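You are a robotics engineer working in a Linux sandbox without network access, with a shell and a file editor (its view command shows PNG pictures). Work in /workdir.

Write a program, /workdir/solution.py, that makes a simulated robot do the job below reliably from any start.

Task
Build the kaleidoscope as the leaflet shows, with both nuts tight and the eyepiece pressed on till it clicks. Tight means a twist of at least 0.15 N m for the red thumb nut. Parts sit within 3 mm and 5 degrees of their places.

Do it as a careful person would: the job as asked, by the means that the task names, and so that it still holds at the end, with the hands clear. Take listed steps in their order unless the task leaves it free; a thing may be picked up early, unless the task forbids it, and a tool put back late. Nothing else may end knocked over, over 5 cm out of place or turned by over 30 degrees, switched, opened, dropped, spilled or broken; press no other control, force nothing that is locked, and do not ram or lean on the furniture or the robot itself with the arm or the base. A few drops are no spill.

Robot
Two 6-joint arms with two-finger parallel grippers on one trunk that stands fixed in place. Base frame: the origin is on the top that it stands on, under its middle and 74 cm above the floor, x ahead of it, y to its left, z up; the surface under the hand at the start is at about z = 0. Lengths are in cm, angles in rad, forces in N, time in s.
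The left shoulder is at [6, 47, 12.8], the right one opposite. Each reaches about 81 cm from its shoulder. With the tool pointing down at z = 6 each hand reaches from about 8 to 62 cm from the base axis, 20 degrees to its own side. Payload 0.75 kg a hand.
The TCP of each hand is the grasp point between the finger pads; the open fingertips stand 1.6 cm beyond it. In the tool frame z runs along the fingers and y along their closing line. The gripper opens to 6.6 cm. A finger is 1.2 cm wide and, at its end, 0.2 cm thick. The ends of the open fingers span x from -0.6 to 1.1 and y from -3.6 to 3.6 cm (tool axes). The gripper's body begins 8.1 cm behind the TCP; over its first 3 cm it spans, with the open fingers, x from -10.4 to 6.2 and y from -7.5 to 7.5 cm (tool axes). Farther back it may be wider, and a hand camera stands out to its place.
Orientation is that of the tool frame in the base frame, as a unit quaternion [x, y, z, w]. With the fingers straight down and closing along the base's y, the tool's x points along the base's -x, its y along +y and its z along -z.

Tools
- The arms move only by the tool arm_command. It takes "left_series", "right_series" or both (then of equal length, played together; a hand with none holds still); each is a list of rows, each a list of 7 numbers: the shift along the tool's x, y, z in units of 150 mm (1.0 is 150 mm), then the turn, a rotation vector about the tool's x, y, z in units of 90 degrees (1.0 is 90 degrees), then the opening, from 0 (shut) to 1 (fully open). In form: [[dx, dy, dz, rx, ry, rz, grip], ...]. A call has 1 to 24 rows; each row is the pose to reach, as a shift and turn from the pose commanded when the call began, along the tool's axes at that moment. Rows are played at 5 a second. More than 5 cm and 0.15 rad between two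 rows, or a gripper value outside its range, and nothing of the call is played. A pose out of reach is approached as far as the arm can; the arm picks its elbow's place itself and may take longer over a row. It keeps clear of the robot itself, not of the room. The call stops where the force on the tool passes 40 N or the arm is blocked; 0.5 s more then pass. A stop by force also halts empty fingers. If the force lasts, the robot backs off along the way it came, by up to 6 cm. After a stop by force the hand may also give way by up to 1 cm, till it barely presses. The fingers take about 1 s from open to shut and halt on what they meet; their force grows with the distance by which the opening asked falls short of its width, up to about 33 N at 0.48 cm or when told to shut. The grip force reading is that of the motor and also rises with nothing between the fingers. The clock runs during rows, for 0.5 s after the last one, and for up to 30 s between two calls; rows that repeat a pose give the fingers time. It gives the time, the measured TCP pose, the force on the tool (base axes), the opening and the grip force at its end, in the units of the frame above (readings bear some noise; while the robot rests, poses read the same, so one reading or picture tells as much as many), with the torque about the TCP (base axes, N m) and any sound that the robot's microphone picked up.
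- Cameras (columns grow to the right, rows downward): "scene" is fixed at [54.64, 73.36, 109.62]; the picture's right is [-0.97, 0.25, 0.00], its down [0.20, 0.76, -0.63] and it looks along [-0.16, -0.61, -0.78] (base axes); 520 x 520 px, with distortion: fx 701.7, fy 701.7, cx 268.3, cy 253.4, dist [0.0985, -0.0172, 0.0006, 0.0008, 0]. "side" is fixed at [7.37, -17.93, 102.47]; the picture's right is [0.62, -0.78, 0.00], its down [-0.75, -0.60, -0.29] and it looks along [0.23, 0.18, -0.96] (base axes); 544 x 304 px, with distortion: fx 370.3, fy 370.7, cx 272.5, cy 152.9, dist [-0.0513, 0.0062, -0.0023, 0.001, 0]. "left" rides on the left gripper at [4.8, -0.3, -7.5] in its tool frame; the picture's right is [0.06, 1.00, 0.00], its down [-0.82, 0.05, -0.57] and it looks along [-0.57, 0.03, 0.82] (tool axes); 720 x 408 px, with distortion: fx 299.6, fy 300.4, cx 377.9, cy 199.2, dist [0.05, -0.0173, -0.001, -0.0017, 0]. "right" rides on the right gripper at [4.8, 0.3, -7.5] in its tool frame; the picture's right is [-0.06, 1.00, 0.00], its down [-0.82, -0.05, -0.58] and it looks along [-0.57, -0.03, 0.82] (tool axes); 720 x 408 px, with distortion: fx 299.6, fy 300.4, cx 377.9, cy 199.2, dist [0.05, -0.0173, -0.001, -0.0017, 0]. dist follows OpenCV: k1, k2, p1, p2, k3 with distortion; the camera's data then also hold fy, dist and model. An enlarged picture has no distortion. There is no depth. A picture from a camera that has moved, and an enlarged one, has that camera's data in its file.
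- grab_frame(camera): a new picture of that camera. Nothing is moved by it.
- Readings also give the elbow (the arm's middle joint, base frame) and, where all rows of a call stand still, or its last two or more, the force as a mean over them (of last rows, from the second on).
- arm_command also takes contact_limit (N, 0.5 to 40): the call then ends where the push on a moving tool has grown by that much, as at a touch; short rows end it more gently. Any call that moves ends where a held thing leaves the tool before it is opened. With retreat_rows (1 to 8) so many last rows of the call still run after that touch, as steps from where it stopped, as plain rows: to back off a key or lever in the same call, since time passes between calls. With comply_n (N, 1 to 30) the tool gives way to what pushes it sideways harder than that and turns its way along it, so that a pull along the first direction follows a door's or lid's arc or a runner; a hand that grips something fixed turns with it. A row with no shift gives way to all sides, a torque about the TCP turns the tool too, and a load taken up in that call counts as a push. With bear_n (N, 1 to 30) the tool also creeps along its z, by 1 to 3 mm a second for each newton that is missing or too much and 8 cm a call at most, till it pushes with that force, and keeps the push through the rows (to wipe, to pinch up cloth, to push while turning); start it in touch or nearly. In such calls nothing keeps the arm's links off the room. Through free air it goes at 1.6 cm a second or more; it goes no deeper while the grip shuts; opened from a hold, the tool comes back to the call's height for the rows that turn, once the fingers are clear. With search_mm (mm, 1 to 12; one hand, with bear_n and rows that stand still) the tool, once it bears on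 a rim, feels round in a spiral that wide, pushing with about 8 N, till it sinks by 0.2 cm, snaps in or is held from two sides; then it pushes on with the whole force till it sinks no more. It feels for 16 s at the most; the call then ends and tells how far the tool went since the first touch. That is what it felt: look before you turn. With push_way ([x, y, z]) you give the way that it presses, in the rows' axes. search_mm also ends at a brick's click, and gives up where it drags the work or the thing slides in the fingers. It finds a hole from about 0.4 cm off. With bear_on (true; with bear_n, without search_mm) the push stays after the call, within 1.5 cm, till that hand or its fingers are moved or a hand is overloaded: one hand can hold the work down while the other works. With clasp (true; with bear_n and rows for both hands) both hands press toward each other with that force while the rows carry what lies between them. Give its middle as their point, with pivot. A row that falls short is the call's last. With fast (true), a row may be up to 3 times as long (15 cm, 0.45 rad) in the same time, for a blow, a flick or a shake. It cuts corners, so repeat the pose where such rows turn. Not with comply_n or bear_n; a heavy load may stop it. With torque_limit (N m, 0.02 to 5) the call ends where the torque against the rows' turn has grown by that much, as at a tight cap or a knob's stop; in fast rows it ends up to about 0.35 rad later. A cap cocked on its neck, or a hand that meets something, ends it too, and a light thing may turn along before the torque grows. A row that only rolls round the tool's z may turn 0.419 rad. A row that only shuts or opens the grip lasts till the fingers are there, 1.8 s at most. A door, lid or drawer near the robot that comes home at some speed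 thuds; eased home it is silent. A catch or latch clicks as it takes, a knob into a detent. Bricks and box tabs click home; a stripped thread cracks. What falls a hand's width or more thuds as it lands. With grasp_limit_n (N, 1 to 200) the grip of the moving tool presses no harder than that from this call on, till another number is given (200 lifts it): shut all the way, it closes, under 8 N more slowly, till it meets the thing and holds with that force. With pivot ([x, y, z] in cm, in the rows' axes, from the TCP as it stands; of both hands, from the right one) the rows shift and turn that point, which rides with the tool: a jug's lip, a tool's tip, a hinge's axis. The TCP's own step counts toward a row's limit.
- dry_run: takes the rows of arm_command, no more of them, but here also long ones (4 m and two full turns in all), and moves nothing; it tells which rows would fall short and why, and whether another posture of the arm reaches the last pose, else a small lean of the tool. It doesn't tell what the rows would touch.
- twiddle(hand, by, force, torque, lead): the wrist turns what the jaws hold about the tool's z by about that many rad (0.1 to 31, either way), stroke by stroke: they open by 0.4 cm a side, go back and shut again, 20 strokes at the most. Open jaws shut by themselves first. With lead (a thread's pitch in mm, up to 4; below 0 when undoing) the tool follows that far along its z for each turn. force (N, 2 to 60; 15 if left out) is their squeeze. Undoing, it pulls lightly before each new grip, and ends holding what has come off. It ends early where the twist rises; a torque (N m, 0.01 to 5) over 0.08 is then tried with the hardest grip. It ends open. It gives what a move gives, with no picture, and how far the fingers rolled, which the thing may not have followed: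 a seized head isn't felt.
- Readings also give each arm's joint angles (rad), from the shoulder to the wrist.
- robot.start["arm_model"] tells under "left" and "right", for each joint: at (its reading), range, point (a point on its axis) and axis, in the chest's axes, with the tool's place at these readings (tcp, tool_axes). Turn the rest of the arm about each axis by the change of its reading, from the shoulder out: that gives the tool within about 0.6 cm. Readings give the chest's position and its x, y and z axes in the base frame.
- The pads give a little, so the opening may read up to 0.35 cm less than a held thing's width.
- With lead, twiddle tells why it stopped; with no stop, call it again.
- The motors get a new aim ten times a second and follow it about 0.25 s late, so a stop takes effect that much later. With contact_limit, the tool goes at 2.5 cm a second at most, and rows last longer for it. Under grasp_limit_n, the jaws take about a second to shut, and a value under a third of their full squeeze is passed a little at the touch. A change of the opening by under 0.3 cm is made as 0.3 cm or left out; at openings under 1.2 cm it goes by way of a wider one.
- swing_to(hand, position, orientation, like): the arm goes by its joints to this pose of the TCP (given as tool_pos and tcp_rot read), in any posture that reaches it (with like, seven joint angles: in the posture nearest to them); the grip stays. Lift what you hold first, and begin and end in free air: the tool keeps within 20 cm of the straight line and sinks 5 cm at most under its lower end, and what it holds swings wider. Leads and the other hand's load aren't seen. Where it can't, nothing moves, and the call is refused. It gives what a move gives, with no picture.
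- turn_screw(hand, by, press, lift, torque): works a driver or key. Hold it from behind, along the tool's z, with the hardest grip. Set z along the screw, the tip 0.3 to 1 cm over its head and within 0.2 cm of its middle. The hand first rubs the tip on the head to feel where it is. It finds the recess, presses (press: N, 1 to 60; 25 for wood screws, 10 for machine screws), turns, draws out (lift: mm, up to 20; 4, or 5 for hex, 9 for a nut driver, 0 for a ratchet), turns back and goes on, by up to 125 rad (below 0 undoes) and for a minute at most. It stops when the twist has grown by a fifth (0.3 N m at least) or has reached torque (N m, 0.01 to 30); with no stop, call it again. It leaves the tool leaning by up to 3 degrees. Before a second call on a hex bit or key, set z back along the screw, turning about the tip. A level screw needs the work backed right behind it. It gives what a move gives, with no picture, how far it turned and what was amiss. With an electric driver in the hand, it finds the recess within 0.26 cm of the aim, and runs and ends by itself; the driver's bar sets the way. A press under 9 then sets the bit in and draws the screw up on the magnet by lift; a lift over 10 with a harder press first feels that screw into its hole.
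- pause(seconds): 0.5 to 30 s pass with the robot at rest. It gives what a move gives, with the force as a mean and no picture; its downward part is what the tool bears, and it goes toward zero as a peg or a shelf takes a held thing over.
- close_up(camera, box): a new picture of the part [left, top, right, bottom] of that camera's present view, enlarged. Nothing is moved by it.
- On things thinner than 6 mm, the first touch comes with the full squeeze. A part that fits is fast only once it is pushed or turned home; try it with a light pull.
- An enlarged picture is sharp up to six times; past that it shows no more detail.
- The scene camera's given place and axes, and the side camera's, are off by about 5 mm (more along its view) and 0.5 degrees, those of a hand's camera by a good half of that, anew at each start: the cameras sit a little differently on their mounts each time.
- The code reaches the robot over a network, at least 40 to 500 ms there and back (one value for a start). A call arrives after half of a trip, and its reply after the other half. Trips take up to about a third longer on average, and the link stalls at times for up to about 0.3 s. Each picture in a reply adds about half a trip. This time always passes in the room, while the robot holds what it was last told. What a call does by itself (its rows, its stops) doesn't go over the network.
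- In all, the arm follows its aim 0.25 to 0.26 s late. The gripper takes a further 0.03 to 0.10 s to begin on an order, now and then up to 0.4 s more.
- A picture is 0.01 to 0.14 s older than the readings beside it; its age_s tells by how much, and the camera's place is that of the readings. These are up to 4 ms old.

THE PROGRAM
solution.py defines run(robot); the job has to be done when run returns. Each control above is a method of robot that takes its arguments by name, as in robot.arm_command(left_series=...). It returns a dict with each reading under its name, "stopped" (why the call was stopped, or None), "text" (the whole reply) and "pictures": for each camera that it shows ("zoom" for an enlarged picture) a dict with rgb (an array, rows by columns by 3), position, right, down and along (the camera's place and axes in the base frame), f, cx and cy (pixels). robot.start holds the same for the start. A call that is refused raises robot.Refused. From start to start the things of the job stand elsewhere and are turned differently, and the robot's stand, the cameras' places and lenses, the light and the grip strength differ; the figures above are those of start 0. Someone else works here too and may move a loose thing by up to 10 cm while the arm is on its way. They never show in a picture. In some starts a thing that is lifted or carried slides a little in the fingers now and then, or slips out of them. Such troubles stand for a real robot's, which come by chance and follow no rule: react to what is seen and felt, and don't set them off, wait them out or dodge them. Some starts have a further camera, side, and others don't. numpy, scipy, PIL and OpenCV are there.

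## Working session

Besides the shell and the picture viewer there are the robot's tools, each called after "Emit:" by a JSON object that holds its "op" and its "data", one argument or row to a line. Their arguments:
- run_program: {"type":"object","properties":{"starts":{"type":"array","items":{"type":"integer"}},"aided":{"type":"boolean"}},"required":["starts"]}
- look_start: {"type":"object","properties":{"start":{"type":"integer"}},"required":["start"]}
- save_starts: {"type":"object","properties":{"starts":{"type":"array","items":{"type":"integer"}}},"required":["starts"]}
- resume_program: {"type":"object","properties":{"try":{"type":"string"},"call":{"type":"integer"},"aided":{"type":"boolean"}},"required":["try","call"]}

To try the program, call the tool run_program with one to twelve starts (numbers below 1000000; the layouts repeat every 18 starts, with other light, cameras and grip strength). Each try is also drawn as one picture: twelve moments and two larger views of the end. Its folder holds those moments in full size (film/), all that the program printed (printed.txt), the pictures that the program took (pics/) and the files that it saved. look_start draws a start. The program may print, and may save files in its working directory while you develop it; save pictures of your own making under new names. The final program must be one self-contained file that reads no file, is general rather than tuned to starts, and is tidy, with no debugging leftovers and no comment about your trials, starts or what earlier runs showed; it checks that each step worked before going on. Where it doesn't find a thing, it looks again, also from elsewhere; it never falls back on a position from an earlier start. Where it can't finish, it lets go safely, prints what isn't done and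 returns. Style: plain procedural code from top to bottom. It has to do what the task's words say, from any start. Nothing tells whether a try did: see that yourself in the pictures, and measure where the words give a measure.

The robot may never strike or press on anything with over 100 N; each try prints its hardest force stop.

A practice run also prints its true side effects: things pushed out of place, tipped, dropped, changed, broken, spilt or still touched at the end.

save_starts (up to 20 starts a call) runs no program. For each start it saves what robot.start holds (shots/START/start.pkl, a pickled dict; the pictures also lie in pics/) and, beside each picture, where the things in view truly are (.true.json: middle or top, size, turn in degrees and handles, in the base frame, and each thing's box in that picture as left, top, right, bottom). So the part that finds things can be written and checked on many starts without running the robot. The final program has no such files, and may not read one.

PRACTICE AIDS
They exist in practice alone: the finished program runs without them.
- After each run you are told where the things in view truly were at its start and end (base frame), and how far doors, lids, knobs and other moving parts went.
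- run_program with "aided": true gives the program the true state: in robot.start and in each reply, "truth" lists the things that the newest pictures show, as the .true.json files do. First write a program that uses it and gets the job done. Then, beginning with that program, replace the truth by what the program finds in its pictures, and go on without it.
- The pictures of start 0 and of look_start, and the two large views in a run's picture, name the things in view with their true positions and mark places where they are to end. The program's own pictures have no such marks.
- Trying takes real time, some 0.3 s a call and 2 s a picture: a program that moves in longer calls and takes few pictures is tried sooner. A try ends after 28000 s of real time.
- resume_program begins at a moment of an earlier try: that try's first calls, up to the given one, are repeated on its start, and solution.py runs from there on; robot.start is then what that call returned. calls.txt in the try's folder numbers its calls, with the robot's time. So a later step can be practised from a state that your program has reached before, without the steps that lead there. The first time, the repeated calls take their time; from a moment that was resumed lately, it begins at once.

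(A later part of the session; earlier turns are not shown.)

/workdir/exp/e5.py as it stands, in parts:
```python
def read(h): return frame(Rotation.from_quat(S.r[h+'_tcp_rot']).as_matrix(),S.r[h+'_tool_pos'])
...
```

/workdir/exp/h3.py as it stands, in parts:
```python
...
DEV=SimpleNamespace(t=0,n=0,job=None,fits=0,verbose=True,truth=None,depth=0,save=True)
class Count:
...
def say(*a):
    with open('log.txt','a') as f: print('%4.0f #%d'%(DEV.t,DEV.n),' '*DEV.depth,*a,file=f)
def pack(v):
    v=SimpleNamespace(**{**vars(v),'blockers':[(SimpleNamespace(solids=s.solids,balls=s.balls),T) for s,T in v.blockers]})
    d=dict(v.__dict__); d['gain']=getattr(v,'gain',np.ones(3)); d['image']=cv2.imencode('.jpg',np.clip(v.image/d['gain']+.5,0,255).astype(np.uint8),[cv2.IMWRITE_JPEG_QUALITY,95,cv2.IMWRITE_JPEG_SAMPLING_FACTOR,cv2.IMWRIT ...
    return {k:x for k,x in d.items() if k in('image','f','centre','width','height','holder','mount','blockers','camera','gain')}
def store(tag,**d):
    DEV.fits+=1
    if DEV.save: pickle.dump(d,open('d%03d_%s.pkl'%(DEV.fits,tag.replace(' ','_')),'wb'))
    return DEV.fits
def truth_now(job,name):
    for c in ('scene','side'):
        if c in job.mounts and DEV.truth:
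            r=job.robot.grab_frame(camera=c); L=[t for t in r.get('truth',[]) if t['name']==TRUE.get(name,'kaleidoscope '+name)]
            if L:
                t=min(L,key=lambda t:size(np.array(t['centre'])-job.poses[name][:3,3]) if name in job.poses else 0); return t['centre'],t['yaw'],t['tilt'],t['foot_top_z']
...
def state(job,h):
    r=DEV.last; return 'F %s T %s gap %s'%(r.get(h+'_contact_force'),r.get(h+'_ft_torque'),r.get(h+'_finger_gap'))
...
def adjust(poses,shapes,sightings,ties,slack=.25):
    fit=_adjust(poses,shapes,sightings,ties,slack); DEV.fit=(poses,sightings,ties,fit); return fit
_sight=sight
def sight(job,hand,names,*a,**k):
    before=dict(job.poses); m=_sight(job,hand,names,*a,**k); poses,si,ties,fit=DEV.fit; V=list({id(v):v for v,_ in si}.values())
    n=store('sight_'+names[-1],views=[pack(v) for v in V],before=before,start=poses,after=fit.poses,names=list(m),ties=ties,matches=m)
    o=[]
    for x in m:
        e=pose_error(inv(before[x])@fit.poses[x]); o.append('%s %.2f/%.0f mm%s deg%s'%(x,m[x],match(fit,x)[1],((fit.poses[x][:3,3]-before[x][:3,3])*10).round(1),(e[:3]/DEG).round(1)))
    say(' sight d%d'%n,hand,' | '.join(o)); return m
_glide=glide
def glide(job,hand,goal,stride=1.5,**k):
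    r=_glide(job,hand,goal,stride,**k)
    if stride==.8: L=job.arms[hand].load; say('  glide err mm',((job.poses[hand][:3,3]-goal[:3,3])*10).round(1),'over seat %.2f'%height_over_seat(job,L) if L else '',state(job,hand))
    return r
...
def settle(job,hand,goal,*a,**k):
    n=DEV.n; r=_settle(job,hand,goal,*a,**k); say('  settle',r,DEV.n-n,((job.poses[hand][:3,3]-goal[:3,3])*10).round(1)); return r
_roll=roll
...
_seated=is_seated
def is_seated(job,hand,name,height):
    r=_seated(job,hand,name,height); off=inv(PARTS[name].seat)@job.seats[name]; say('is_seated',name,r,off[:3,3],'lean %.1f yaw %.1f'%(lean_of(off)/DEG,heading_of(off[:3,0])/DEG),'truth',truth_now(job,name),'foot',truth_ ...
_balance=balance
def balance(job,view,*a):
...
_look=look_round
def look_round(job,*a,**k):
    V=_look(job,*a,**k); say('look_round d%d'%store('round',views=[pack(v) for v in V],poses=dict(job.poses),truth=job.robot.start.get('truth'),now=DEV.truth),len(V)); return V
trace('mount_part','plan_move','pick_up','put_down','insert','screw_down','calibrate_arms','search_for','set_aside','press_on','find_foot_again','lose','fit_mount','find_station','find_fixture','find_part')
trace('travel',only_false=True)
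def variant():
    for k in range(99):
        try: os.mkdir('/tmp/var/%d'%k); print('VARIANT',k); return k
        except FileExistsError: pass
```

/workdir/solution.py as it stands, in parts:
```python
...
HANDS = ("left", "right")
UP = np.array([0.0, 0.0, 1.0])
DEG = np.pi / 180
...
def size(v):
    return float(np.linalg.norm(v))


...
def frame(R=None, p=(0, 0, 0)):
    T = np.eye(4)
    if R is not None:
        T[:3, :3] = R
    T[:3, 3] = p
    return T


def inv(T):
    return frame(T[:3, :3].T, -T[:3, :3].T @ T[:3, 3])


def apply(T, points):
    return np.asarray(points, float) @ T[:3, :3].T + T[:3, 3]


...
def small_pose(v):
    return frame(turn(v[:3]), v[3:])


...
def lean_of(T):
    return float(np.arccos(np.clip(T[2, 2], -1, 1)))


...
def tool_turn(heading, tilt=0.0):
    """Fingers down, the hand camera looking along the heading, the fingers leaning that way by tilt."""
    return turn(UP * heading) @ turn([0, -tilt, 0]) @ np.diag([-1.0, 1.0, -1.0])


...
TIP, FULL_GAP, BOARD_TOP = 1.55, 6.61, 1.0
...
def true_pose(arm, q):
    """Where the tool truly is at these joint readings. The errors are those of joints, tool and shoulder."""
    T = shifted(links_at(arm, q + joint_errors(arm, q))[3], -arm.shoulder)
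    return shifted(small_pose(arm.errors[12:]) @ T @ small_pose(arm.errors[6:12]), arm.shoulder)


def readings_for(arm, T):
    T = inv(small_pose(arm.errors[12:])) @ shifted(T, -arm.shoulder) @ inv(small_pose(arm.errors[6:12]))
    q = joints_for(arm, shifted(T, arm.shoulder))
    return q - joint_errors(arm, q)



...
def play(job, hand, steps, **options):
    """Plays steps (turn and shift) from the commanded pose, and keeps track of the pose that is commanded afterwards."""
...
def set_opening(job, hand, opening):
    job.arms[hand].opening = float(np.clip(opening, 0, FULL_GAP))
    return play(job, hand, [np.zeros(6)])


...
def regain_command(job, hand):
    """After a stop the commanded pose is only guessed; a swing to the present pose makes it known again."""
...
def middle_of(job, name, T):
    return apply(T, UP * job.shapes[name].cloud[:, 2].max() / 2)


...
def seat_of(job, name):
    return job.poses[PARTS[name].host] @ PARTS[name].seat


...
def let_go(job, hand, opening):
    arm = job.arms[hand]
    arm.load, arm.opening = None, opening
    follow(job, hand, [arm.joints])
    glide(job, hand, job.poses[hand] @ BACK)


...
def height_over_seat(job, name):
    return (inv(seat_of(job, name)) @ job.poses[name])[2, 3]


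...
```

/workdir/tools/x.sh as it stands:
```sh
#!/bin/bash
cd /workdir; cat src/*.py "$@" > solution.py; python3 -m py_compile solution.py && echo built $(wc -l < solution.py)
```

```bash
cd /workdir && cat > /tmp/ed5.py <<'E'
p='/workdir/exp/h3.py'; s=open(p).read()
s=s.replace('DEV.fit=(poses,sightings,ties,fit); return fit','\n    if len(ties)>1: DEV.fit=(poses,sightings,ties,fit); DEV.full=getattr(DEV,"full",0)+1\n    return fit').replace('slack); \n','slack)\n')
s=s.replace('before=dict(job.poses); m=_sight','before=dict(job.poses); DEV.full=0; m=_sight').replace("say(' sight d%d'%n,hand,","say(' sight d%d'%n,hand,'ALT' if DEV.full>1 else '',")
a=s.index('def is_seated'); b=s.index('_balance=balance')
s=s[:a]+'''def is_seated(job,hand,name):
    r=_seated(job,hand,name); off=inv(seat_of(job,name))@job.poses[name] if name in job.poses else np.eye(4); say('is_seated',name,r,off[:3,3],'lean %.1f'%(lean_of(off)/DEG),'truth',truth_now(job,name),'foot',truth_now(job,'foot')); return r
_best_pose=best_pose
def best_pose(job,views,name,T):
    r=_best_pose(job,views,name,T); say('  best_pose',name,'%.2f'%r[1],middle_of(job,name,r[0]),'lean %.0f'%(lean_of(r[0])/DEG)); return r
_follow=follow
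def follow(job,hand,path,push=(0,0,0)):
    r=_follow(job,hand,path,push)
    if size(push)>5: say('  push %.0f'%size(push),job.poses[hand][:3,3],state(job,hand))
    return r
_lose=lose
def lose(job,name):
    say('LOSE',name,job.poses[name][:3,3],'truth',truth_now(job,name)); _lose(job,name)
_new_job=new_job
def new_job(robot): DEV.job=_new_job(Count(robot)); return DEV.job
'''+s[b:]
s=s.replace("'find_foot_again','lose','fit_mount','find_station','find_fixture','find_part')","'find_foot_again','find_station','find_fixture','do_step')")
s=s.replace("V=_look(job,*a,**k); say('look_round d%d'%store('round',views=[pack(v) for v in V],poses=dict(job.poses),truth=job.robot.start.get('truth'),now=DEV.truth),len(V)); return V","V=_look(job,*a,**k); say('look_round d%d'%store('round',views=[pack(v) for v in V],poses=dict(job.poses),seats=dict(job.seats),truth=job.robot.start.get('truth'),now=DEV.truth),len(V)); return V")
open(p,'w').write(s)
E
./py /tmp/ed5.py; grep -n "_adjust" -A3 exp/h3.py | head; cat > exp/e15.py <<'E'

PROBE=variant()%3==0
_screw=screw_down
def screw_down(job,name):
    ok=_screw(job,name)
    if ok and PROBE:
        hand=min(HANDS,key=lambda h:size(job.poses[name][:3,3]-job.arms[h].shoulder)); arm=job.arms[hand]; regain_command(job,hand)
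        nut=apply(seat_of(job,name),UP*(height_over_seat(job,name)+.35+TIP)); q=readings_for(arm,frame(tool_turn(0),nut)@small_pose(arm.errors[6:12])); G=true_pose(arm,np.append(q[:5],arm.joints[5]))
        _roll(job,hand,-1.0-arm.joints[5]); G=true_pose(arm,np.append(q[:5],arm.joints[5]))
        glide(job,hand,G); settle(job,hand,G); set_opening(job,hand,0); f0=truth_now(job,'foot'); q0=arm.joints[5]; p0=job.poses[hand][:3,3]
        for k in range(24):
            play(job,hand,[np.array([0,0,.02,0,0,0])]*3); f=truth_now(job,'foot'); n=truth_now(job,name)
            say('PROBE cmd %.1f read %.1f'%((k+1)*.02/DEG,(arm.joints[5]-q0)/DEG),((job.poses[hand][:3,3]-p0)*10).round(1),state(job,hand),'nut',n and n[1],'foot',f and f[:2])
            if f and f0 and abs(f[1]-f0[1])>4: break
        let_go(job,hand,3.4); is_seated(job,hand,name)
    return ok
E
rm -rf /tmp/var; mkdir /tmp/var; tools/x.sh exp/h3.py exp/e15.py; python3 -m pyflakes solution.py 2>&1 | head
```

```text
56:_adjust=adjust
57-def adjust(poses,shapes,sightings,ties,slack=.25):
58:    fit=_adjust(poses,shapes,sightings,ties,slack)
59-    if len(ties)>1: DEV.fit=(poses,sightings,ties,fit); DEV.full=getattr(DEV,"full",0)+1
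60-    return fit
61-_sight=sight
built 1987
python3.13: No module named pyflakes
```

```bash
cd /workdir && cat > tools/lint.py <<'E'
import ast,sys,builtins,dis,types
src=open(sys.argv[1]).read(); code=compile(src,'s','exec'); defined={i.argval for i in dis.get_instructions(code) if i.opname in('STORE_NAME','STORE_GLOBAL')}
used=set()
def walk(c):
    for i in dis.get_instructions(c):
        if i.opname in('LOAD_GLOBAL','LOAD_NAME'): used.add(i.argval)
    for k in c.co_consts:
        if isinstance(k,types.CodeType): walk(k)
walk(code)
print('undefined',used-defined-set(dir(builtins))); print('unused',defined-used-{'run','__doc__'})
for f in ast.walk(ast.parse(src)):
    if isinstance(f,ast.FunctionDef):
        st={n.id for n in ast.walk(f) if isinstance(n,ast.Name) and isinstance(n.ctx,ast.Store)}|{a.arg for a in f.args.args}; ld={n.id for n in ast.walk(f) if isinstance(n,ast.Name) and isinstance(n.ctx,ast.Load)}
        if st-ld-{'_'}: print(f.name,'unused local',st-ld-{'_'})
        if st&defined and len(sys.argv)>2: print(f.name,'shadows',st&defined)
print('longest line',max(map(len,src.split('\n'))),'lines',src.count('\n'))
E
cat src/*.py > /tmp/plain.py; ./py tools/lint.py /tmp/plain.py s; ./py tools/lint.py solution.py | head -1
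```

```text
undefined set()
unused set()
add_box shadows {'grid'}
part shadows {'play'}
edge_samples shadows {'other'}
find_edges shadows {'grid'}
arm_bodies unused local {'T'}
looking_pose shadows {'roll'}
screw_down unused local {'stroke'}
longest line 144 lines 1862
undefined set()
```

Emit:
{"op": "run_program", "data": {
  "starts": [0,1,3,5,7,9,11,12,16],
  "aided": true
}}

```text
start 0: the program ran to its end; ended at 1236 s after 830 calls; force stops 0; side effects: none; picture: runs/020_start0/film.png
truly, at the start (base frame, cm): kaleidoscope foot middle [34.0, -7.3, 6.8], turned -75.0 degrees; round mirror middle [27.9, 18.6, 2.0], turned 133.0 degrees; black spacer middle [29.2, 28.2, 0.9], turned -79.0 degrees; blue glass wheel middle [38.8, 16.0, 2.0], turned -91.0 degrees; orange glass wheel middle [22.5, -27.9, 2.0], turned -57.0 degrees; wooden arm middle [46.9, -16.1, 1.7], turned -91.0 degrees; brass tube middle [53.7, -29.3, 6.4], turned -91.0 degrees; mirror prism middle [47.6, 4.9, 6.9], turned -91.0 degrees; red thumb nut middle [21.6, 26.3, 1.2], turned 90.0 degrees; red thumb nut middle [41.0, -21.6, 1.9], turned -37.0 degrees; black eyepiece middle [47.9, 15.4, 2.2], turned 178.0 degrees; kaleidoscope board middle [47.5, -3.1, 1.6], turned -91.0 degrees; blue glass block middle [35.8, 37.7, 1.1], turned -100.0 degrees; blue glass block middle [27.5, 37.8, 1.1], turned 75.0 degrees; kaleidoscope leaflet middle [62.2, -3.3, 14.3], turned -91.0 degrees; white glass block middle [44.8, 38.3, 1.1], turned -105.0 degrees
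truly, at the end (base frame, cm): kaleidoscope foot middle [33.4, -7.8, 6.8], turned -75.0 degrees; round mirror middle [33.4, -8.0, 3.9], turned -92.0 degrees; blue glass wheel middle [32.4, -3.9, 6.4], turned -91.0 degrees; orange glass wheel middle [32.3, -3.9, 8.4], turned -43.0 degrees; wooden arm middle [34.2, -10.9, 10.9], turned -75.0 degrees; brass tube middle [33.5, -8.0, 13.8], turned -32.0 degrees; mirror prism middle [33.5, -8.0, 14.6], turned -81.0 degrees; red thumb nut middle [35.1, -14.3, 12.5], turned 126.0 degrees; red thumb nut middle [32.3, -3.9, 10.4], turned -67.0 degrees; black eyepiece middle [33.5, -8.0, 20.4], turned 42.0 degrees; blue glass block middle [27.5, 37.8, 1.1], turned 75.0 degrees; blue glass block middle [35.8, 37.7, 1.1], turned -100.0 degrees; white glass block middle [44.8, 38.3, 1.1], turned -105.0 degrees; green glass block middle [27.2, 49.3, 1.1], turned -15.0 degrees; blue glass block middle [35.6, 48.5, 1.1], turned -30.0 degrees; blue glass block middle [44.0, 48.2, 1.1], turned -80.0 degrees
VARIANT 6
The kaleidoscope is built.

start 1: the program ran to its end; ended at 1084 s after 626 calls; force stops 0; side effects: none; picture: runs/020_start1/film.png
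truly, at the start (base frame, cm): kaleidoscope foot middle [36.0, -4.0, 6.8], turned -90.0 degrees; round mirror middle [21.7, -5.4, 1.7], turned -34.0 degrees; black spacer middle [29.2, 23.1, 1.9], turned -153.0 degrees; blue glass wheel middle [38.5, 15.0, 2.0], turned -90.0 degrees; orange glass wheel middle [30.0, -23.0, 2.0], turned -90.0 degrees; wooden arm middle [34.5, -32.9, 1.7], turned 4.0 degrees; brass tube middle [47.2, -24.0, 6.4], turned 94.0 degrees; mirror prism middle [47.5, 4.0, 6.9], turned -90.0 degrees; red thumb nut middle [20.3, -12.9, 1.2], turned -88.0 degrees; red thumb nut middle [21.3, 16.7, 1.2], turned 104.0 degrees; black eyepiece middle [48.2, 15.7, 2.2], turned 165.0 degrees; blue glass block middle [35.8, 32.7, 1.1], turned -100.0 degrees; blue glass block middle [27.5, 32.8, 1.1], turned 75.0 degrees; kaleidoscope board middle [47.5, -4.0, 1.6], turned -90.0 degrees; white glass block middle [44.8, 33.3, 1.1], turned -105.0 degrees; kaleidoscope leaflet middle [62.2, -4.0, 14.3], turned -90.0 degrees
truly, at the end (base frame, cm): kaleidoscope foot middle [35.3, -4.4, 6.8], turned -91.0 degrees; round mirror middle [35.4, -4.7, 3.9], turned 71.0 degrees; black spacer middle [35.4, -0.5, 4.5], turned -34.0 degrees; blue glass wheel middle [35.4, -0.5, 6.4], turned 134.0 degrees; orange glass wheel middle [35.4, -0.5, 8.4], turned 59.0 degrees; wooden arm middle [35.3, -7.6, 10.9], turned -91.0 degrees; brass tube middle [35.3, -4.6, 13.8], turned 137.0 degrees; mirror prism middle [35.3, -4.5, 14.6], turned -74.0 degrees; red thumb nut middle [35.4, -0.4, 10.4], turned -100.0 degrees; red thumb nut middle [35.2, -11.2, 12.5], turned -63.0 degrees; black eyepiece middle [35.3, -4.6, 20.4], turned 166.0 degrees; blue glass block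 middle [27.5, 32.8, 1.1], turned 75.0 degrees; blue glass block middle [35.8, 32.7, 1.1], turned -100.0 degrees; white glass block middle [44.8, 33.3, 1.1], turned -105.0 degrees; green glass block middle [27.2, 44.3, 1.1], turned -15.0 degrees; blue glass block middle [35.6, 43.5, 1.1], turned -30.0 degrees
VARIANT 8
The kaleidoscope is built.

start 3: the program ran to its end; ended at 1526 s after 1023 calls; force stops 2, the hardest at 48 N; side effects: none; picture: runs/020_start3/film.png
truly, at the start (base frame, cm): kaleidoscope foot middle [36.0, -9.6, 6.8], turned -90.0 degrees; round mirror middle [23.6, 19.4, 2.0], turned -46.0 degrees; black spacer middle [25.2, 13.8, 1.9], turned -113.0 degrees; blue glass wheel middle [38.6, 9.4, 2.0], turned -90.0 degrees; orange glass wheel middle [29.9, -28.6, 2.0], turned -90.0 degrees; wooden arm middle [47.1, -18.3, 1.7], turned 92.0 degrees; brass tube middle [36.2, -39.4, 6.4], turned 27.0 degrees; mirror prism middle [47.5, -1.7, 6.9], turned -90.0 degrees; red thumb nut middle [27.1, 8.0, 1.9], turned -136.0 degrees; red thumb nut middle [44.5, -34.2, 1.9], turned -148.0 degrees; black eyepiece middle [31.6, 19.1, 2.2], turned 170.0 degrees; kaleidoscope board middle [47.5, -9.7, 1.6], turned -90.0 degrees; blue glass block middle [35.8, 27.7, 1.1], turned -100.0 degrees; blue glass block middle [27.5, 27.8, 1.1], turned 75.0 degrees; white glass block middle [44.8, 28.3, 1.1], turned -105.0 degrees; kaleidoscope leaflet middle [62.2, -9.8, 14.3], turned -90.0 degrees
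truly, at the end (base frame, cm): kaleidoscope foot middle [35.6, -10.1, 6.8], turned -89.0 degrees; round mirror middle [35.6, -10.3, 3.9], turned 103.0 degrees; blue glass wheel middle [35.5, -6.1, 6.4], turned -104.0 degrees; orange glass wheel middle [35.5, -6.1, 8.4], turned -75.0 degrees; wooden arm middle [35.6, -13.3, 10.9], turned -89.0 degrees; brass tube middle [35.6, -10.3, 13.8], turned 59.0 degrees; mirror prism middle [35.6, -10.2, 14.6], turned -91.0 degrees; red thumb nut middle [35.5, -6.1, 10.4], turned -168.0 degrees; red thumb nut middle [35.7, -16.9, 12.5], turned -6.0 degrees; black eyepiece middle [35.6, -10.3, 20.4], turned 153.0 degrees; blue glass block middle [27.5, 27.8, 1.1], turned 75.0 degrees; blue glass block middle [35.8, 27.7, 1.1], turned -100.0 degrees; white glass block middle [44.8, 28.3, 1.1], turned -105.0 degrees; blue glass block middle [35.6, 38.5, 1.1], turned -30.0 degrees; green glass block middle [27.2, 39.3, 1.1], turned -15.0 degrees; blue glass block middle [43.9, 38.2, 1.1], turned -80.0 degrees
VARIANT 3
The kaleidoscope is built.

start 5: the program ran to its end; ended at 979 s after 534 calls; force stops 1, the hardest at 40 N; side effects: none; picture: runs/020_start5/film.png
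truly, at the start (base frame, cm): kaleidoscope foot middle [31.0, 1.0, 6.8], turned -90.0 degrees; round mirror middle [27.8, 29.4, 2.0], turned 91.0 degrees; black spacer middle [16.4, 11.9, 0.9], turned 131.0 degrees; blue glass wheel middle [39.1, 25.3, 2.0], turned 176.0 degrees; orange glass wheel middle [18.4, -20.3, 2.0], turned -153.0 degrees; wooden arm middle [42.0, -12.0, 1.7], turned -90.0 degrees; brass tube middle [32.2, -41.0, 2.0], turned 167.0 degrees; mirror prism middle [42.5, 9.0, 6.9], turned -90.0 degrees; red thumb nut middle [40.9, 1.4, 1.9], turned -166.0 degrees; red thumb nut middle [17.8, 4.2, 1.9], turned 168.0 degrees; black eyepiece middle [21.9, 22.3, 2.2], turned 168.0 degrees; kaleidoscope board middle [42.5, 1.0, 1.6], turned -90.0 degrees; kaleidoscope leaflet middle [57.2, 1.0, 14.3], turned -90.0 degrees; blue glass block middle [30.8, 37.7, 1.1], turned -100.0 degrees; white glass block middle [39.8, 38.3, 1.1], turned -105.0 degrees; blue glass block middle [22.5, 37.8, 1.1], turned 75.0 degrees
truly, at the end (base frame, cm): kaleidoscope foot middle [31.0, 1.0, 6.8], turned -90.0 degrees; round mirror middle [31.1, 0.8, 3.9], turned 39.0 degrees; blue glass wheel middle [31.0, 5.0, 6.4], turned 144.0 degrees; orange glass wheel middle [31.0, 5.0, 8.4], turned -72.0 degrees; wooden arm middle [42.0, -12.0, 1.7], turned -90.0 degrees; brass tube middle [32.2, -41.0, 2.0], turned 167.0 degrees; mirror prism middle [42.5, 9.0, 6.9], turned -90.0 degrees; red thumb nut middle [67.7, 59.6, 1.2], turned 57.0 degrees; red thumb nut middle [17.8, 4.2, 1.9], turned 168.0 degrees; black eyepiece middle [21.9, 22.3, 2.2], turned 168.0 degrees; blue glass block middle [22.5, 37.8, 1.1], turned 75.0 degrees; blue glass block middle [30.8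, 37.7, 1.1], turned -100.0 degrees; white glass block middle [39.8, 38.3, 1.1], turned -105.0 degrees; blue glass block middle [30.6, 48.5, 1.1], turned -30.0 degrees; green glass block middle [22.2, 49.3, 1.1], turned -15.0 degrees; blue glass block middle [39.0, 48.2, 1.1], turned -80.0 degrees
VARIANT 4
Not done: axle nut, arm, post nut, tube, prism, eyepiece.

start 7: the program ran to its end; ended at 1585 s after 946 calls; force stops 1, the hardest at 49 N; side effects: none; picture: runs/020_start7/film.png
truly, at the start (base frame, cm): kaleidoscope foot middle [29.9, -5.6, 6.8], turned 116.0 degrees; round mirror middle [48.8, 8.7, 2.0], turned 86.0 degrees; black spacer middle [46.8, 20.6, 1.9], turned -2.0 degrees; blue glass wheel middle [36.9, 13.4, 2.0], turned -5.0 degrees; orange glass wheel middle [31.4, -30.4, 2.0], turned 4.0 degrees; wooden arm middle [46.7, -17.1, 1.7], turned -90.0 degrees; brass tube middle [50.5, -46.3, 2.0], turned 1.0 degrees; mirror prism middle [47.3, 3.9, 6.9], turned -90.0 degrees; red thumb nut middle [37.3, 24.1, 1.9], turned -86.0 degrees; red thumb nut middle [25.3, 10.7, 1.9], turned 116.0 degrees; black eyepiece middle [27.2, 24.9, 2.2], turned 92.0 degrees; kaleidoscope board middle [47.2, -4.1, 1.6], turned -90.0 degrees; blue glass block middle [35.8, 32.7, 1.1], turned -100.0 degrees; blue glass block middle [27.5, 32.8, 1.1], turned 75.0 degrees; white glass block middle [44.8, 33.3, 1.1], turned -105.0 degrees; kaleidoscope leaflet middle [61.9, -4.1, 14.3], turned -90.0 degrees
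truly, at the end (base frame, cm): kaleidoscope foot middle [29.5, -3.6, 6.8], turned 118.0 degrees; round mirror middle [29.4, -3.5, 3.9], turned 51.0 degrees; blue glass wheel middle [31.5, -7.2, 6.4], turned -34.0 degrees; orange glass wheel middle [31.4, -7.2, 8.4], turned 32.0 degrees; wooden arm middle [28.1, -0.8, 10.9], turned 119.0 degrees; brass tube middle [29.5, -3.4, 13.8], turned 179.0 degrees; mirror prism middle [29.5, -3.4, 14.6], turned -79.0 degrees; red thumb nut middle [31.4, -7.2, 10.4], turned -134.0 degrees; red thumb nut middle [26.3, 2.3, 12.5], turned -17.0 degrees; black eyepiece middle [29.5, -3.4, 20.4], turned -151.0 degrees; blue glass block middle [27.5, 32.8, 1.1], turned 75.0 degrees; blue glass block middle [35.8, 32.7, 1.1], turned -100.0 degrees; green glass block middle [27.2, 44.3, 1.1], turned -15.0 degrees; blue glass block middle [35.6, 43.5, 1.1], turned -30.0 degrees; white glass block middle [44.8, 33.3, 1.1], turned -105.0 degrees; blue glass block middle [44.0, 43.2, 1.1], turned -80.0 degrees
VARIANT 7
The kaleidoscope is built.

start 9: the program ran to its end; ended at 1619 s after 799 calls; force stops 0; side effects: none; picture: runs/020_start9/film.png
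truly, at the start (base frame, cm): kaleidoscope foot middle [31.0, 1.0, 6.8], turned -90.0 degrees; round mirror middle [19.0, 11.7, 2.0], turned -163.0 degrees; black spacer middle [15.3, 27.9, 0.9], turned 90.0 degrees; blue glass wheel middle [34.5, 19.5, 2.0], turned -172.0 degrees; orange glass wheel middle [23.4, -26.9, 2.0], turned -77.0 degrees; wooden arm middle [42.0, -12.0, 1.7], turned -90.0 degrees; brass tube middle [35.0, -21.3, 6.4], turned -59.0 degrees; mirror prism middle [42.5, 9.0, 6.9], turned -90.0 degrees; red thumb nut middle [16.0, 1.7, 1.2], turned 91.0 degrees; red thumb nut middle [16.3, -3.3, 1.2], turned -112.0 degrees; black eyepiece middle [41.1, 30.1, 2.2], turned -147.0 degrees; kaleidoscope board middle [42.5, 1.0, 1.6], turned -90.0 degrees; kaleidoscope leaflet middle [57.2, 1.0, 14.3], turned -90.0 degrees; blue glass block middle [30.8, 37.7, 1.1], turned -100.0 degrees; white glass block middle [39.8, 38.3, 1.1], turned -105.0 degrees; blue glass block middle [22.5, 37.8, 1.1], turned 75.0 degrees
truly, at the end (base frame, cm): 
VARIANT 1
Not done: axle nut, arm, post nut, tube, prism, eyepiece.

start 11: the program ran to its end; ended at 1475 s after 889 calls; force stops 0; side effects: none; picture: runs/020_start11/film.png
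truly, at the start (base frame, cm): kaleidoscope foot middle [29.9, 0.5, 6.8], turned -88.0 degrees; round mirror middle [17.1, 11.9, 2.0], turned 17.0 degrees; black spacer middle [27.9, 29.1, 1.9], turned 65.0 degrees; blue glass wheel middle [29.2, 18.1, 2.0], turned 85.0 degrees; orange glass wheel middle [21.2, -25.2, 2.0], turned -61.0 degrees; wooden arm middle [41.3, -12.2, 1.7], turned -88.0 degrees; brass tube middle [45.8, -28.7, 6.4], turned -15.0 degrees; mirror prism middle [41.2, 8.8, 6.9], turned -88.0 degrees; red thumb nut middle [17.2, 1.3, 1.9], turned -165.0 degrees; red thumb nut middle [16.8, 17.5, 1.9], turned 168.0 degrees; black eyepiece middle [43.0, 30.1, 2.2], turned -22.0 degrees; kaleidoscope board middle [41.4, 0.8, 1.6], turned -88.0 degrees; kaleidoscope leaflet middle [56.1, 1.2, 14.3], turned -88.0 degrees; blue glass block middle [30.8, 37.7, 1.1], turned -100.0 degrees; white glass block middle [39.8, 38.3, 1.1], turned -105.0 degrees; blue glass block middle [22.5, 37.8, 1.1], turned 75.0 degrees
truly, at the end (base frame, cm): kaleidoscope foot middle [28.9, 1.2, 6.8], turned -84.0 degrees; round mirror middle [28.9, 1.0, 3.9], turned 8.0 degrees; blue glass wheel middle [28.4, 5.2, 6.4], turned 77.0 degrees; orange glass wheel middle [28.4, 5.2, 8.4], turned -144.0 degrees; wooden arm middle [29.3, -1.9, 10.9], turned -84.0 degrees; brass tube middle [29.0, 1.1, 13.8], turned 157.0 degrees; mirror prism middle [29.0, 1.1, 14.6], turned -112.0 degrees; red thumb nut middle [28.5, 5.2, 10.4], turned -174.0 degrees; red thumb nut middle [29.6, -5.5, 12.5], turned 173.0 degrees; black eyepiece middle [29.0, 1.1, 20.4], turned -59.0 degrees; blue glass block middle [22.5, 37.8, 1.1], turned 75.0 degrees; blue glass block middle [30.8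, 37.7, 1.1], turned -100.0 degrees; white glass block middle [39.8, 38.3, 1.1], turned -105.0 degrees; green glass block middle [22.2, 49.3, 1.1], turned -15.0 degrees; blue glass block middle [30.6, 48.5, 1.1], turned -30.0 degrees; blue glass block middle [38.9, 48.2, 1.1], turned -80.0 degrees
VARIANT 5
The kaleidoscope is built.

start 12: the program ran to its end; ended at 1252 s after 786 calls; force stops 0; side effects: none; picture: runs/020_start12/film.png
truly, at the start (base frame, cm): kaleidoscope foot middle [30.1, -1.1, 6.8], turned -89.0 degrees; round mirror middle [41.3, -1.2, 2.0], turned 93.0 degrees; black spacer middle [47.4, 29.0, 1.9], turned 43.0 degrees; blue glass wheel middle [32.3, 17.9, 2.0], turned -89.0 degrees; orange glass wheel middle [16.2, -23.6, 1.9], turned -116.0 degrees; wooden arm middle [41.3, -14.0, 1.7], turned -89.0 degrees; brass tube middle [44.4, -26.9, 6.4], turned -151.0 degrees; mirror prism middle [41.5, 7.1, 6.9], turned -89.0 degrees; red thumb nut middle [42.1, 24.7, 1.9], turned -95.0 degrees; red thumb nut middle [42.7, 14.5, 1.9], turned -33.0 degrees; black eyepiece middle [22.6, 24.8, 2.2], turned 171.0 degrees; kaleidoscope board middle [41.6, -0.9, 1.6], turned -89.0 degrees; kaleidoscope leaflet middle [56.3, -0.7, 14.3], turned -89.0 degrees; white glass block middle [39.8, 38.3, 1.1], turned -105.0 degrees; blue glass block middle [30.8, 37.7, 1.1], turned -100.0 degrees; blue glass block middle [22.5, 37.8, 1.1], turned 75.0 degrees
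truly, at the end (base frame, cm): kaleidoscope foot middle [30.0, -0.5, 6.8], turned -89.0 degrees; round mirror middle [30.0, -0.8, 3.9], turned 22.0 degrees; blue glass wheel middle [29.9, 3.4, 6.4], turned -102.0 degrees; orange glass wheel middle [29.9, 3.5, 8.4], turned -147.0 degrees; wooden arm middle [30.3, -3.6, 11.0], turned -88.0 degrees; brass tube middle [44.4, -26.9, 6.4], turned -151.0 degrees; mirror prism middle [41.5, 7.0, 6.9], turned -89.0 degrees; red thumb nut middle [29.9, 3.5, 10.4], turned -126.0 degrees; red thumb nut middle [42.7, 14.5, 1.9], turned -33.0 degrees; black eyepiece middle [22.6, 24.8, 2.2], turned 171.0 degrees; blue glass block middle [22.5, 37.8, 1.1], turned 75.0 degrees; blue glass block middle [30.8, 37.7, 1.1], turned -100.0 degrees; white glass block middle [39.8, 38.3, 1.1], turned -105.0 degrees; green glass block middle [22.2, 49.3, 1.1], turned -15.0 degrees; blue glass block middle [30.6, 48.5, 1.1], turned -30.0 degrees; blue glass block middle [38.9, 48.2, 1.1], turned -80.0 degrees
VARIANT 0
Not done: arm, post nut, tube, prism, eyepiece.

start 16: the program ran to its end; ended at 1748 s after 887 calls; force stops 0; side effects: none; picture: runs/020_start16/film.png
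truly, at the start (base frame, cm): kaleidoscope foot middle [31.0, -4.0, 6.8], turned -90.0 degrees; round mirror middle [16.9, 18.1, 1.7], turned 171.0 degrees; black spacer middle [43.6, 13.6, 1.9], turned 110.0 degrees; blue glass wheel middle [33.5, 15.0, 2.0], turned -90.0 degrees; orange glass wheel middle [22.4, -28.9, 2.0], turned 88.0 degrees; wooden arm middle [42.0, -17.0, 1.7], turned -90.0 degrees; brass tube middle [42.3, -32.4, 6.4], turned -146.0 degrees; mirror prism middle [42.5, 4.0, 6.9], turned -90.0 degrees; red thumb nut middle [16.4, -14.0, 1.1], turned 15.0 degrees; red thumb nut middle [30.8, -19.4, 1.9], turned 154.0 degrees; black eyepiece middle [47.5, 23.7, 2.2], turned 156.0 degrees; kaleidoscope board middle [42.5, -4.0, 1.6], turned -90.0 degrees; kaleidoscope leaflet middle [57.2, -4.0, 14.3], turned -90.0 degrees; white glass block middle [39.8, 33.3, 1.1], turned -105.0 degrees; blue glass block middle [30.8, 32.7, 1.1], turned -100.0 degrees; blue glass block middle [22.5, 32.8, 1.1], turned 75.0 degrees
truly, at the end (base frame, cm): kaleidoscope foot middle [30.9, -4.8, 6.8], turned -94.0 degrees; round mirror middle [30.9, -4.9, 3.9], turned -106.0 degrees; blue glass wheel middle [31.2, -0.8, 6.4], turned -109.0 degrees; orange glass wheel middle [31.2, -0.8, 8.4], turned -169.0 degrees; wooden arm middle [30.7, -7.9, 10.9], turned -94.0 degrees; brass tube middle [30.9, -5.0, 13.8], turned -98.0 degrees; mirror prism middle [31.0, -5.0, 14.6], turned -74.0 degrees; red thumb nut middle [30.5, -11.6, 12.5], turned -122.0 degrees; red thumb nut middle [31.2, -0.8, 10.4], turned 152.0 degrees; black eyepiece middle [47.5, 23.7, 2.2], turned 156.0 degrees; blue glass block middle [22.5, 32.8, 1.1], turned 75.0 degrees; blue glass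 block middle [30.8, 32.7, 1.1], turned -100.0 degrees; white glass block middle [39.8, 33.3, 1.1], turned -105.0 degrees; blue glass block middle [30.6, 43.5, 1.1], turned -30.0 degrees; green glass block middle [22.2, 44.3, 1.1], turned -15.0 degrees; blue glass block middle [39.0, 43.2, 1.1], turned -80.0 degrees
VARIANT 2
Not done: prism, eyepiece.
```

```bash
cd /workdir; wc -l runs/020*/log.txt; grep -h "PROBE" runs/020_start0/log.txt runs/020_start12/log.txt | cut -c1-170 | head -60
```

```text
   316 runs/020_start0/log.txt
   250 runs/020_start1/log.txt
   331 runs/020_start11/log.txt
   235 runs/020_start12/log.txt
   277 runs/020_start16/log.txt
   643 runs/020_start3/log.txt
   149 runs/020_start5/log.txt
   783 runs/020_start7/log.txt
   368 runs/020_start9/log.txt
  3352 total
 782 #435   PROBE cmd 1.1 read 0.3 [-0.  -0.1  0.1] F None T None gap None nut -47.0 foot ([33.7, -7.3, 6.8], -73.0)
 784 #438   PROBE cmd 2.3 read 1.7 [ 0.  -0.1  0.1] F None T None gap None nut -48.0 foot ([33.7, -7.3, 6.8], -73.0)
 786 #441   PROBE cmd 3.4 read 2.6 [ 0.  -0.1  0.1] F None T None gap None nut -49.0 foot ([33.7, -7.3, 6.8], -73.0)
 787 #444   PROBE cmd 4.6 read 3.7 [-0.1 -0.  -0. ] F None T None gap None nut -50.0 foot ([33.7, -7.3, 6.8], -73.0)
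 789 #447   PROBE cmd 5.7 read 4.8 [-0.1 -0.1 -0.1] F None T None gap None nut -51.0 foot ([33.7, -7.3, 6.8], -73.0)
 791 #450   PROBE cmd 6.9 read 5.8 [-0.1 -0.1 -0.1] F None T None gap None nut -52.0 foot ([33.7, -7.3, 6.8], -73.0)
 792 #453   PROBE cmd 8.0 read 6.8 [-0.2 -0.1 -0. ] F None T None gap None nut -53.0 foot ([33.7, -7.3, 6.8], -73.0)
 794 #456   PROBE cmd 9.2 read 8.2 [-0.1 -0.2 -0. ] F None T None gap None nut -55.0 foot ([33.7, -7.3, 6.8], -73.0)
 796 #459   PROBE cmd 10.3 read 9.1 [-0.1 -0.3 -0. ] F None T None gap None nut -56.0 foot ([33.7, -7.3, 6.8], -73.0)
 798 #462   PROBE cmd 11.5 read 10.1 [-0.2 -0.3 -0. ] F None T None gap None nut -57.0 foot ([33.7, -7.3, 6.8], -73.0)
 799 #465   PROBE cmd 12.6 read 11.4 [-0.2 -0.3 -0. ] F None T None gap None nut -58.0 foot ([33.7, -7.3, 6.8], -73.0)
 801 #468   PROBE cmd 13.8 read 12.6 [-0.2 -0.3 -0. ] F None T None gap None nut -59.0 foot ([33.7, -7.3, 6.8], -73.0)
 803 #471   PROBE cmd 14.9 read 13.6 [-0.2 -0.4 -0. ] F None T None gap None nut -60.0 foot ([33.7, -7.3, 6.8], -73.0)
 804 #474   PROBE cmd 16.0 read 14.4 [-0.3 -0.4 -0. ] F None T None gap None nut -61.0 foot ([33.6, -7.3, 6.8], -73.0)
 806 #477   PROBE cmd 17.2 read 15.9 [-0.3 -0.4 -0. ] F None T None gap None nut -62.0 foot ([33.6, -7.3, 6.8], -73.0)
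 808 #480   PROBE cmd 18.3 read 17.1 [-0.3 -0.5 -0. ] F None T None gap None nut -63.0 foot ([33.6, -7.3, 6.8], -73.0)
 810 #483   PROBE cmd 19.5 read 18.3 [-0.4 -0.5 -0. ] F None T None gap None nut -65.0 foot ([33.6, -7.3, 6.8], -73.0)
 812 #486   PROBE cmd 20.6 read 18.5 [-0.4 -0.5 -0. ] F None T None gap None nut -65.0 foot ([33.6, -7.4, 6.8], -73.0)
 813 #489   PROBE cmd 21.8 read 19.2 [-0.4 -0.5 -0. ] F None T None gap None nut -65.0 foot ([33.6, -7.4, 6.8], -73.0)
 815 #492   PROBE cmd 22.9 read 20.6 [-0.4 -0.7 -0. ] F None T None gap None nut -65.0 foot ([33.6, -7.4, 6.8], -73.0)
 817 #495   PROBE cmd 24.1 read 21.0 [-0.4 -0.7  0.1] F None T None gap None nut -65.0 foot ([33.6, -7.4, 6.8], -73.0)
 818 #498   PROBE cmd 25.2 read 22.8 [-0.8 -1.3  0.2] F None T None gap None nut -65.0 foot ([33.6, -7.4, 6.8], -73.0)
 820 #501   PROBE cmd 26.4 read 23.6 [-0.8 -1.4  0.2] F None T None gap None nut -65.0 foot ([33.6, -7.4, 6.8], -73.0)
 822 #504   PROBE cmd 27.5 read 24.9 [-0.8 -1.6  0.3] F None T None gap None nut -65.0 foot ([33.6, -7.4, 6.8], -73.0)
1041 #648   PROBE cmd 1.1 read 0.0 [0. 0. 0.] F None T None gap None nut 132.0 foot ([33.4, -7.8, 6.8], -75.0)
1043 #651   PROBE cmd 2.3 read 0.4 [ 0. -0. -0.] F None T None gap None nut 132.0 foot ([33.4, -7.8, 6.8], -75.0)
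1045 #654   PROBE cmd 3.4 read 1.3 [-0.1  0.1  0. ] F None T None gap None nut 132.0 foot ([33.4, -7.8, 6.8], -75.0)
1046 #657   PROBE cmd 4.6 read 2.3 [-0.1  0.1 -0. ] F None T None gap None nut 131.0 foot ([33.4, -7.8, 6.8], -75.0)
1048 #660   PROBE cmd 5.7 read 3.5 [-0.2  0.2 -0. ] F None T None gap None nut 131.0 foot ([33.4, -7.8, 6.8], -75.0)
1050 #663   PROBE cmd 6.9 read 4.6 [-0.2  0.3 -0. ] F None T None gap None nut 130.0 foot ([33.4, -7.8, 6.8], -75.0)
1052 #666   PROBE cmd 8.0 read 5.9 [-0.3  0.3 -0. ] F None T None gap None nut 130.0 foot ([33.4, -7.8, 6.8], -75.0)
1053 #669   PROBE cmd 9.2 read 7.1 [-0.3  0.4 -0. ] F None T None gap None nut 129.0 foot ([33.4, -7.8, 6.8], -75.0)
1055 #672   PROBE cmd 10.3 read 8.3 [-0.1  0.7  0.1] F None T None gap None nut 129.0 foot ([33.4, -7.8, 6.8], -75.0)
1057 #675   PROBE cmd 11.5 read 9.7 [-0.2  0.7 -0. ] F None T None gap None nut 129.0 foot ([33.4, -7.8, 6.8], -75.0)
1059 #678   PROBE cmd 12.6 read 10.8 [-0.2  0.8 -0. ] F None T None gap None nut 128.0 foot ([33.4, -7.8, 6.8], -75.0)
1060 #681   PROBE cmd 13.8 read 11.9 [-0.2  0.8 -0. ] F None T None gap None nut 128.0 foot ([33.4, -7.8, 6.8], -75.0)
1062 #684   PROBE cmd 14.9 read 13.5 [-0.2  0.8 -0.1] F None T None gap None nut 128.0 foot ([33.4, -7.8, 6.8], -75.0)
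1064 #687   PROBE cmd 16.0 read 15.1 [-0.2  0.9 -0.2] F None T None gap None nut 127.0 foot ([33.4, -7.8, 6.8], -75.0)
1066 #690   PROBE cmd 17.2 read 15.4 [-0.2  0.9 -0.3] F None T None gap None nut 127.0 foot ([33.4, -7.8, 6.8], -75.0)
1067 #693   PROBE cmd 18.3 read 17.1 [-0.3  0.9 -0.4] F None T None gap None nut 127.0 foot ([33.4, -7.8, 6.8], -75.0)
1069 #696   PROBE cmd 19.5 read 18.2 [-0.5  0.8 -0.6] F None T None gap None nut 127.0 foot ([33.4, -7.8, 6.8], -75.0)
1071 #699   PROBE cmd 20.6 read 19.4 [-0.5  0.7 -0.6] F None T None gap None nut 127.0 foot ([33.4, -7.8, 6.8], -75.0)
1072 #702   PROBE cmd 21.8 read 21.4 [-0.5  0.5 -0.7] F None T None gap None nut 127.0 foot ([33.4, -7.8, 6.8], -75.0)
1074 #705   PROBE cmd 22.9 read 21.9 [-0.5  0.4 -0.7] F None T None gap None nut 127.0 foot ([33.4, -7.8, 6.8], -75.0)
1076 #708   PROBE cmd 24.1 read 22.9 [-0.6  0.4 -0.7] F None T None gap None nut 127.0 foot ([33.4, -7.8, 6.8], -75.0)
1078 #711   PROBE cmd 25.2 read 23.9 [-0.6  0.4 -0.7] F None T None gap None nut 127.0 foot ([33.4, -7.8, 6.8], -75.0)
1079 #714   PROBE cmd 26.4 read 25.0 [-0.6  0.4 -0.7] F None T None gap None nut 126.0 foot ([33.4, -7.8, 6.8], -75.0)
1081 #717   PROBE cmd 27.5 read 25.9 [-0.6  0.4 -0.8] F None T None gap None nut 126.0 foot ([33.4, -7.8, 6.8], -75.0)
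 656 #400   PROBE cmd 1.1 read -0.0 [ 0. -0.  0.] F None T None gap None nut -110.0 foot ([30.0, -0.5, 6.8], -88.0)
 658 #403   PROBE cmd 2.3 read 1.0 [ 0.   0.  -0.1] F None T None gap None nut -111.0 foot ([30.0, -0.5, 6.8], -88.0)
 659 #406   PROBE cmd 3.4 read 1.9 [ 0.   0.  -0.1] F None T None gap None nut -112.0 foot ([30.0, -0.5, 6.8], -88.0)
 661 #409   PROBE cmd 4.6 read 3.3 [ 0.   0.  -0.1] F None T None gap None nut -114.0 foot ([30.0, -0.5, 6.8], -88.0)
 662 #412   PROBE cmd 5.7 read 4.5 [ 0.1  0.  -0.1] F None T None gap None nut -115.0 foot ([30.0, -0.5, 6.8], -88.0)
 664 #415   PROBE cmd 6.9 read 5.4 [ 0.1  0.  -0.1] F None T None gap None nut -116.0 foot ([30.0, -0.5, 6.8], -88.0)
 665 #418   PROBE cmd 8.0 read 6.6 [ 0.1  0.1 -0.1] F None T None gap None nut -117.0 foot ([30.0, -0.5, 6.8], -88.0)
 667 #421   PROBE cmd 9.2 read 7.9 [ 0.1  0.1 -0.1] F None T None gap None nut -118.0 foot ([30.0, -0.5, 6.8], -88.0)
 668 #424   PROBE cmd 10.3 read 8.7 [ 0.1  0.1 -0.1] F None T None gap None nut -119.0 foot ([30.0, -0.5, 6.8], -88.0)
 670 #427   PROBE cmd 11.5 read 9.9 [ 0.1  0.2 -0.1] F None T None gap None nut -120.0 foot ([30.0, -0.5, 6.8], -88.0)
 672 #430   PROBE cmd 12.6 read 10.9 [ 0.2  0.2 -0.1] F None T None gap None nut -121.0 foot ([30.0, -0.5, 6.8], -88.0)
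 673 #433   PROBE cmd 13.8 read 11.9 [ 0.2  0.2 -0.1] F None T None gap None nut -122.0 foot ([30.0, -0.5, 6.8], -88.0)
```

```bash
cd /workdir && grep -n "plan_move axle" runs/020_start5/log.txt | head -1; awk '/plan_move axle/{f=1} f' runs/020_start5/log.txt | cut -c1-230 | head -50
```

```text
86: 474 #253    plan_move axle nut -> right lean 15 cost 4.7 open 4.1 place (array([14., -6.,  0.]), 0) cpu 1.6
 474 #253    plan_move axle nut -> right lean 15 cost 4.7 open 4.1 place (array([14., -6.,  0.]), 0) cpu 1.6
 493 #260      sight d24 right  axle nut 0.78/13 mm[ 0.8 -1.7 -0.3] deg[-0.4  0.8  0.2]
 497 #263       settle True 2 [ 0.4 -0.2 -1.3]
 500 #265    pick_up axle nut right lean 15 cost 4.7 open 4.1 place (array([14., -6.,  0.]), 0) -> True cpu 0.2
 506 #268      sight d25 right  axle nut 0.74/13 mm[-1.2 -0.2 -0.1] deg[-0.2 -0.5  0.1]
 509 #270       glide err mm [0.  0.9 2.3] over seat -9.41 F [-0.2, -1.0, 8.5] T [-0.23, 0.02, 0.08] gap 2.3
 512 #272    put_down right axle nut [14. -6.  0.] 4.1 -> None cpu 0.9
 512 #272    plan_move axle nut -> right lean 15 cost 1.7 open 4.1 place None cpu 0.4
 522 #276      sight d26 right  axle nut 0.74/13 mm[-2.1 -0.8  1.5] deg[0.5 0.5 0. ]
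 527 #279       settle True 2 [ 0.1 -0.8 -0.2]
 530 #281    pick_up axle nut right lean 15 cost 1.7 open 4.1 place None -> True cpu 0.1
 534 #284      sight d27 right  foot 0.84/89 mm[0.8 0.1 0.1] deg[0.2 0.3 0. ] | axle nut 0.81/24 mm[-0.2  1.3 -0.1] deg[-0.3 -0.7 -0. ]
 538 #287       settle True 2 [0.2 0.2 0. ]
 540 #288       glide err mm [0.9 1.2 3.5] over seat 0.80 F [1.7, 2.3, 9.6] T [-0.24, 0.08, 0.03] gap 2.3
 540 #288    insert right axle nut -2.8797932657906435 -> True cpu 0.2
 542 #292     sight d28 right ALT foot 0.87/104 mm[ 0.   0.6 -0.3] deg[ 0.2 -0.   0. ] | axle nut 0.47/28 mm[ -0.6   1.9 -11. ] deg[ 6.  -3.6 -0. ]
 542 #294    is_seated axle nut False [-0.12 -0.04 -0.46] lean 7.2 truth ([17.8, 4.2, 1.9], 168.0, 0, [1.0, 2.8]) foot ([31.0, 1.0, 6.8], -90.0, 0, [1.0, 12.5])
 542 #294    plan_move axle nut -> right lean 15 cost 2.0 open 4.1 place None cpu 0.6
 554 #298      sight d29 right  axle nut 0.34/13 mm[-1.  -0.6  0.7] deg[-0.1  4.4  5.4]
 554 #299     LOSE axle nut [31.69  4.19  8.95] truth ([17.8, 4.2, 1.9], 168.0, 0, [1.0, 2.8])
 554 #299    pick_up axle nut right lean 15 cost 2.0 open 4.1 place None -> False cpu 0.1
 577 #311     look_round d30 6
 577 #311       best_pose axle nut 0.36 [31.68  4.13  9.95] lean 91
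 605 #324     look_round d31 7
 615 #333     look_round d32 6
 615 #333       best_pose axle nut 0.04 [31.03  0.99  4.81] lean 173
 625 #342     look_round d33 6
 625 #342       best_pose axle nut 0.04 [31.78  7.4   5.22] lean 70
 640 #351     look_round d34 6
 640 #351       best_pose axle nut 0.53 [27.43  3.95  5.71] lean 74
 693 #376     look_round d35 12
 706 #384     look_round d36 5
 706 #384       best_pose axle nut 0.33 [40.66 45.89  1.42] lean 92
 724 #394     look_round d37 5
 724 #394       best_pose axle nut 0.37 [40.37 49.13  1.82] lean 17
 763 #412     look_round d38 8
 774 #421     look_round d39 6
 774 #421       best_pose axle nut 0.60 [32.37  8.74  6.07] lean 33
 786 #430     look_round d40 6
 786 #430       best_pose axle nut 0.01 [31.54  7.01  4.64] lean 32
 802 #440     look_round d41 6
 802 #440       best_pose axle nut 0.03 [30.99  7.13  4.95] lean 26
 818 #450     look_round d42 6
 818 #450       best_pose axle nut 0.49 [31.36 -0.76  6.78] lean 30
 831 #459     look_round d43 6
 831 #459       best_pose axle nut 0.27 [35.19  1.6   5.61] lean 47
 900 #489     look_round d44 12
 913 #497     look_round d45 5
 913 #497       best_pose axle nut 0.38 [40.57 46.51  2.44] lean 6
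 929 #506     look_round d46 5
```

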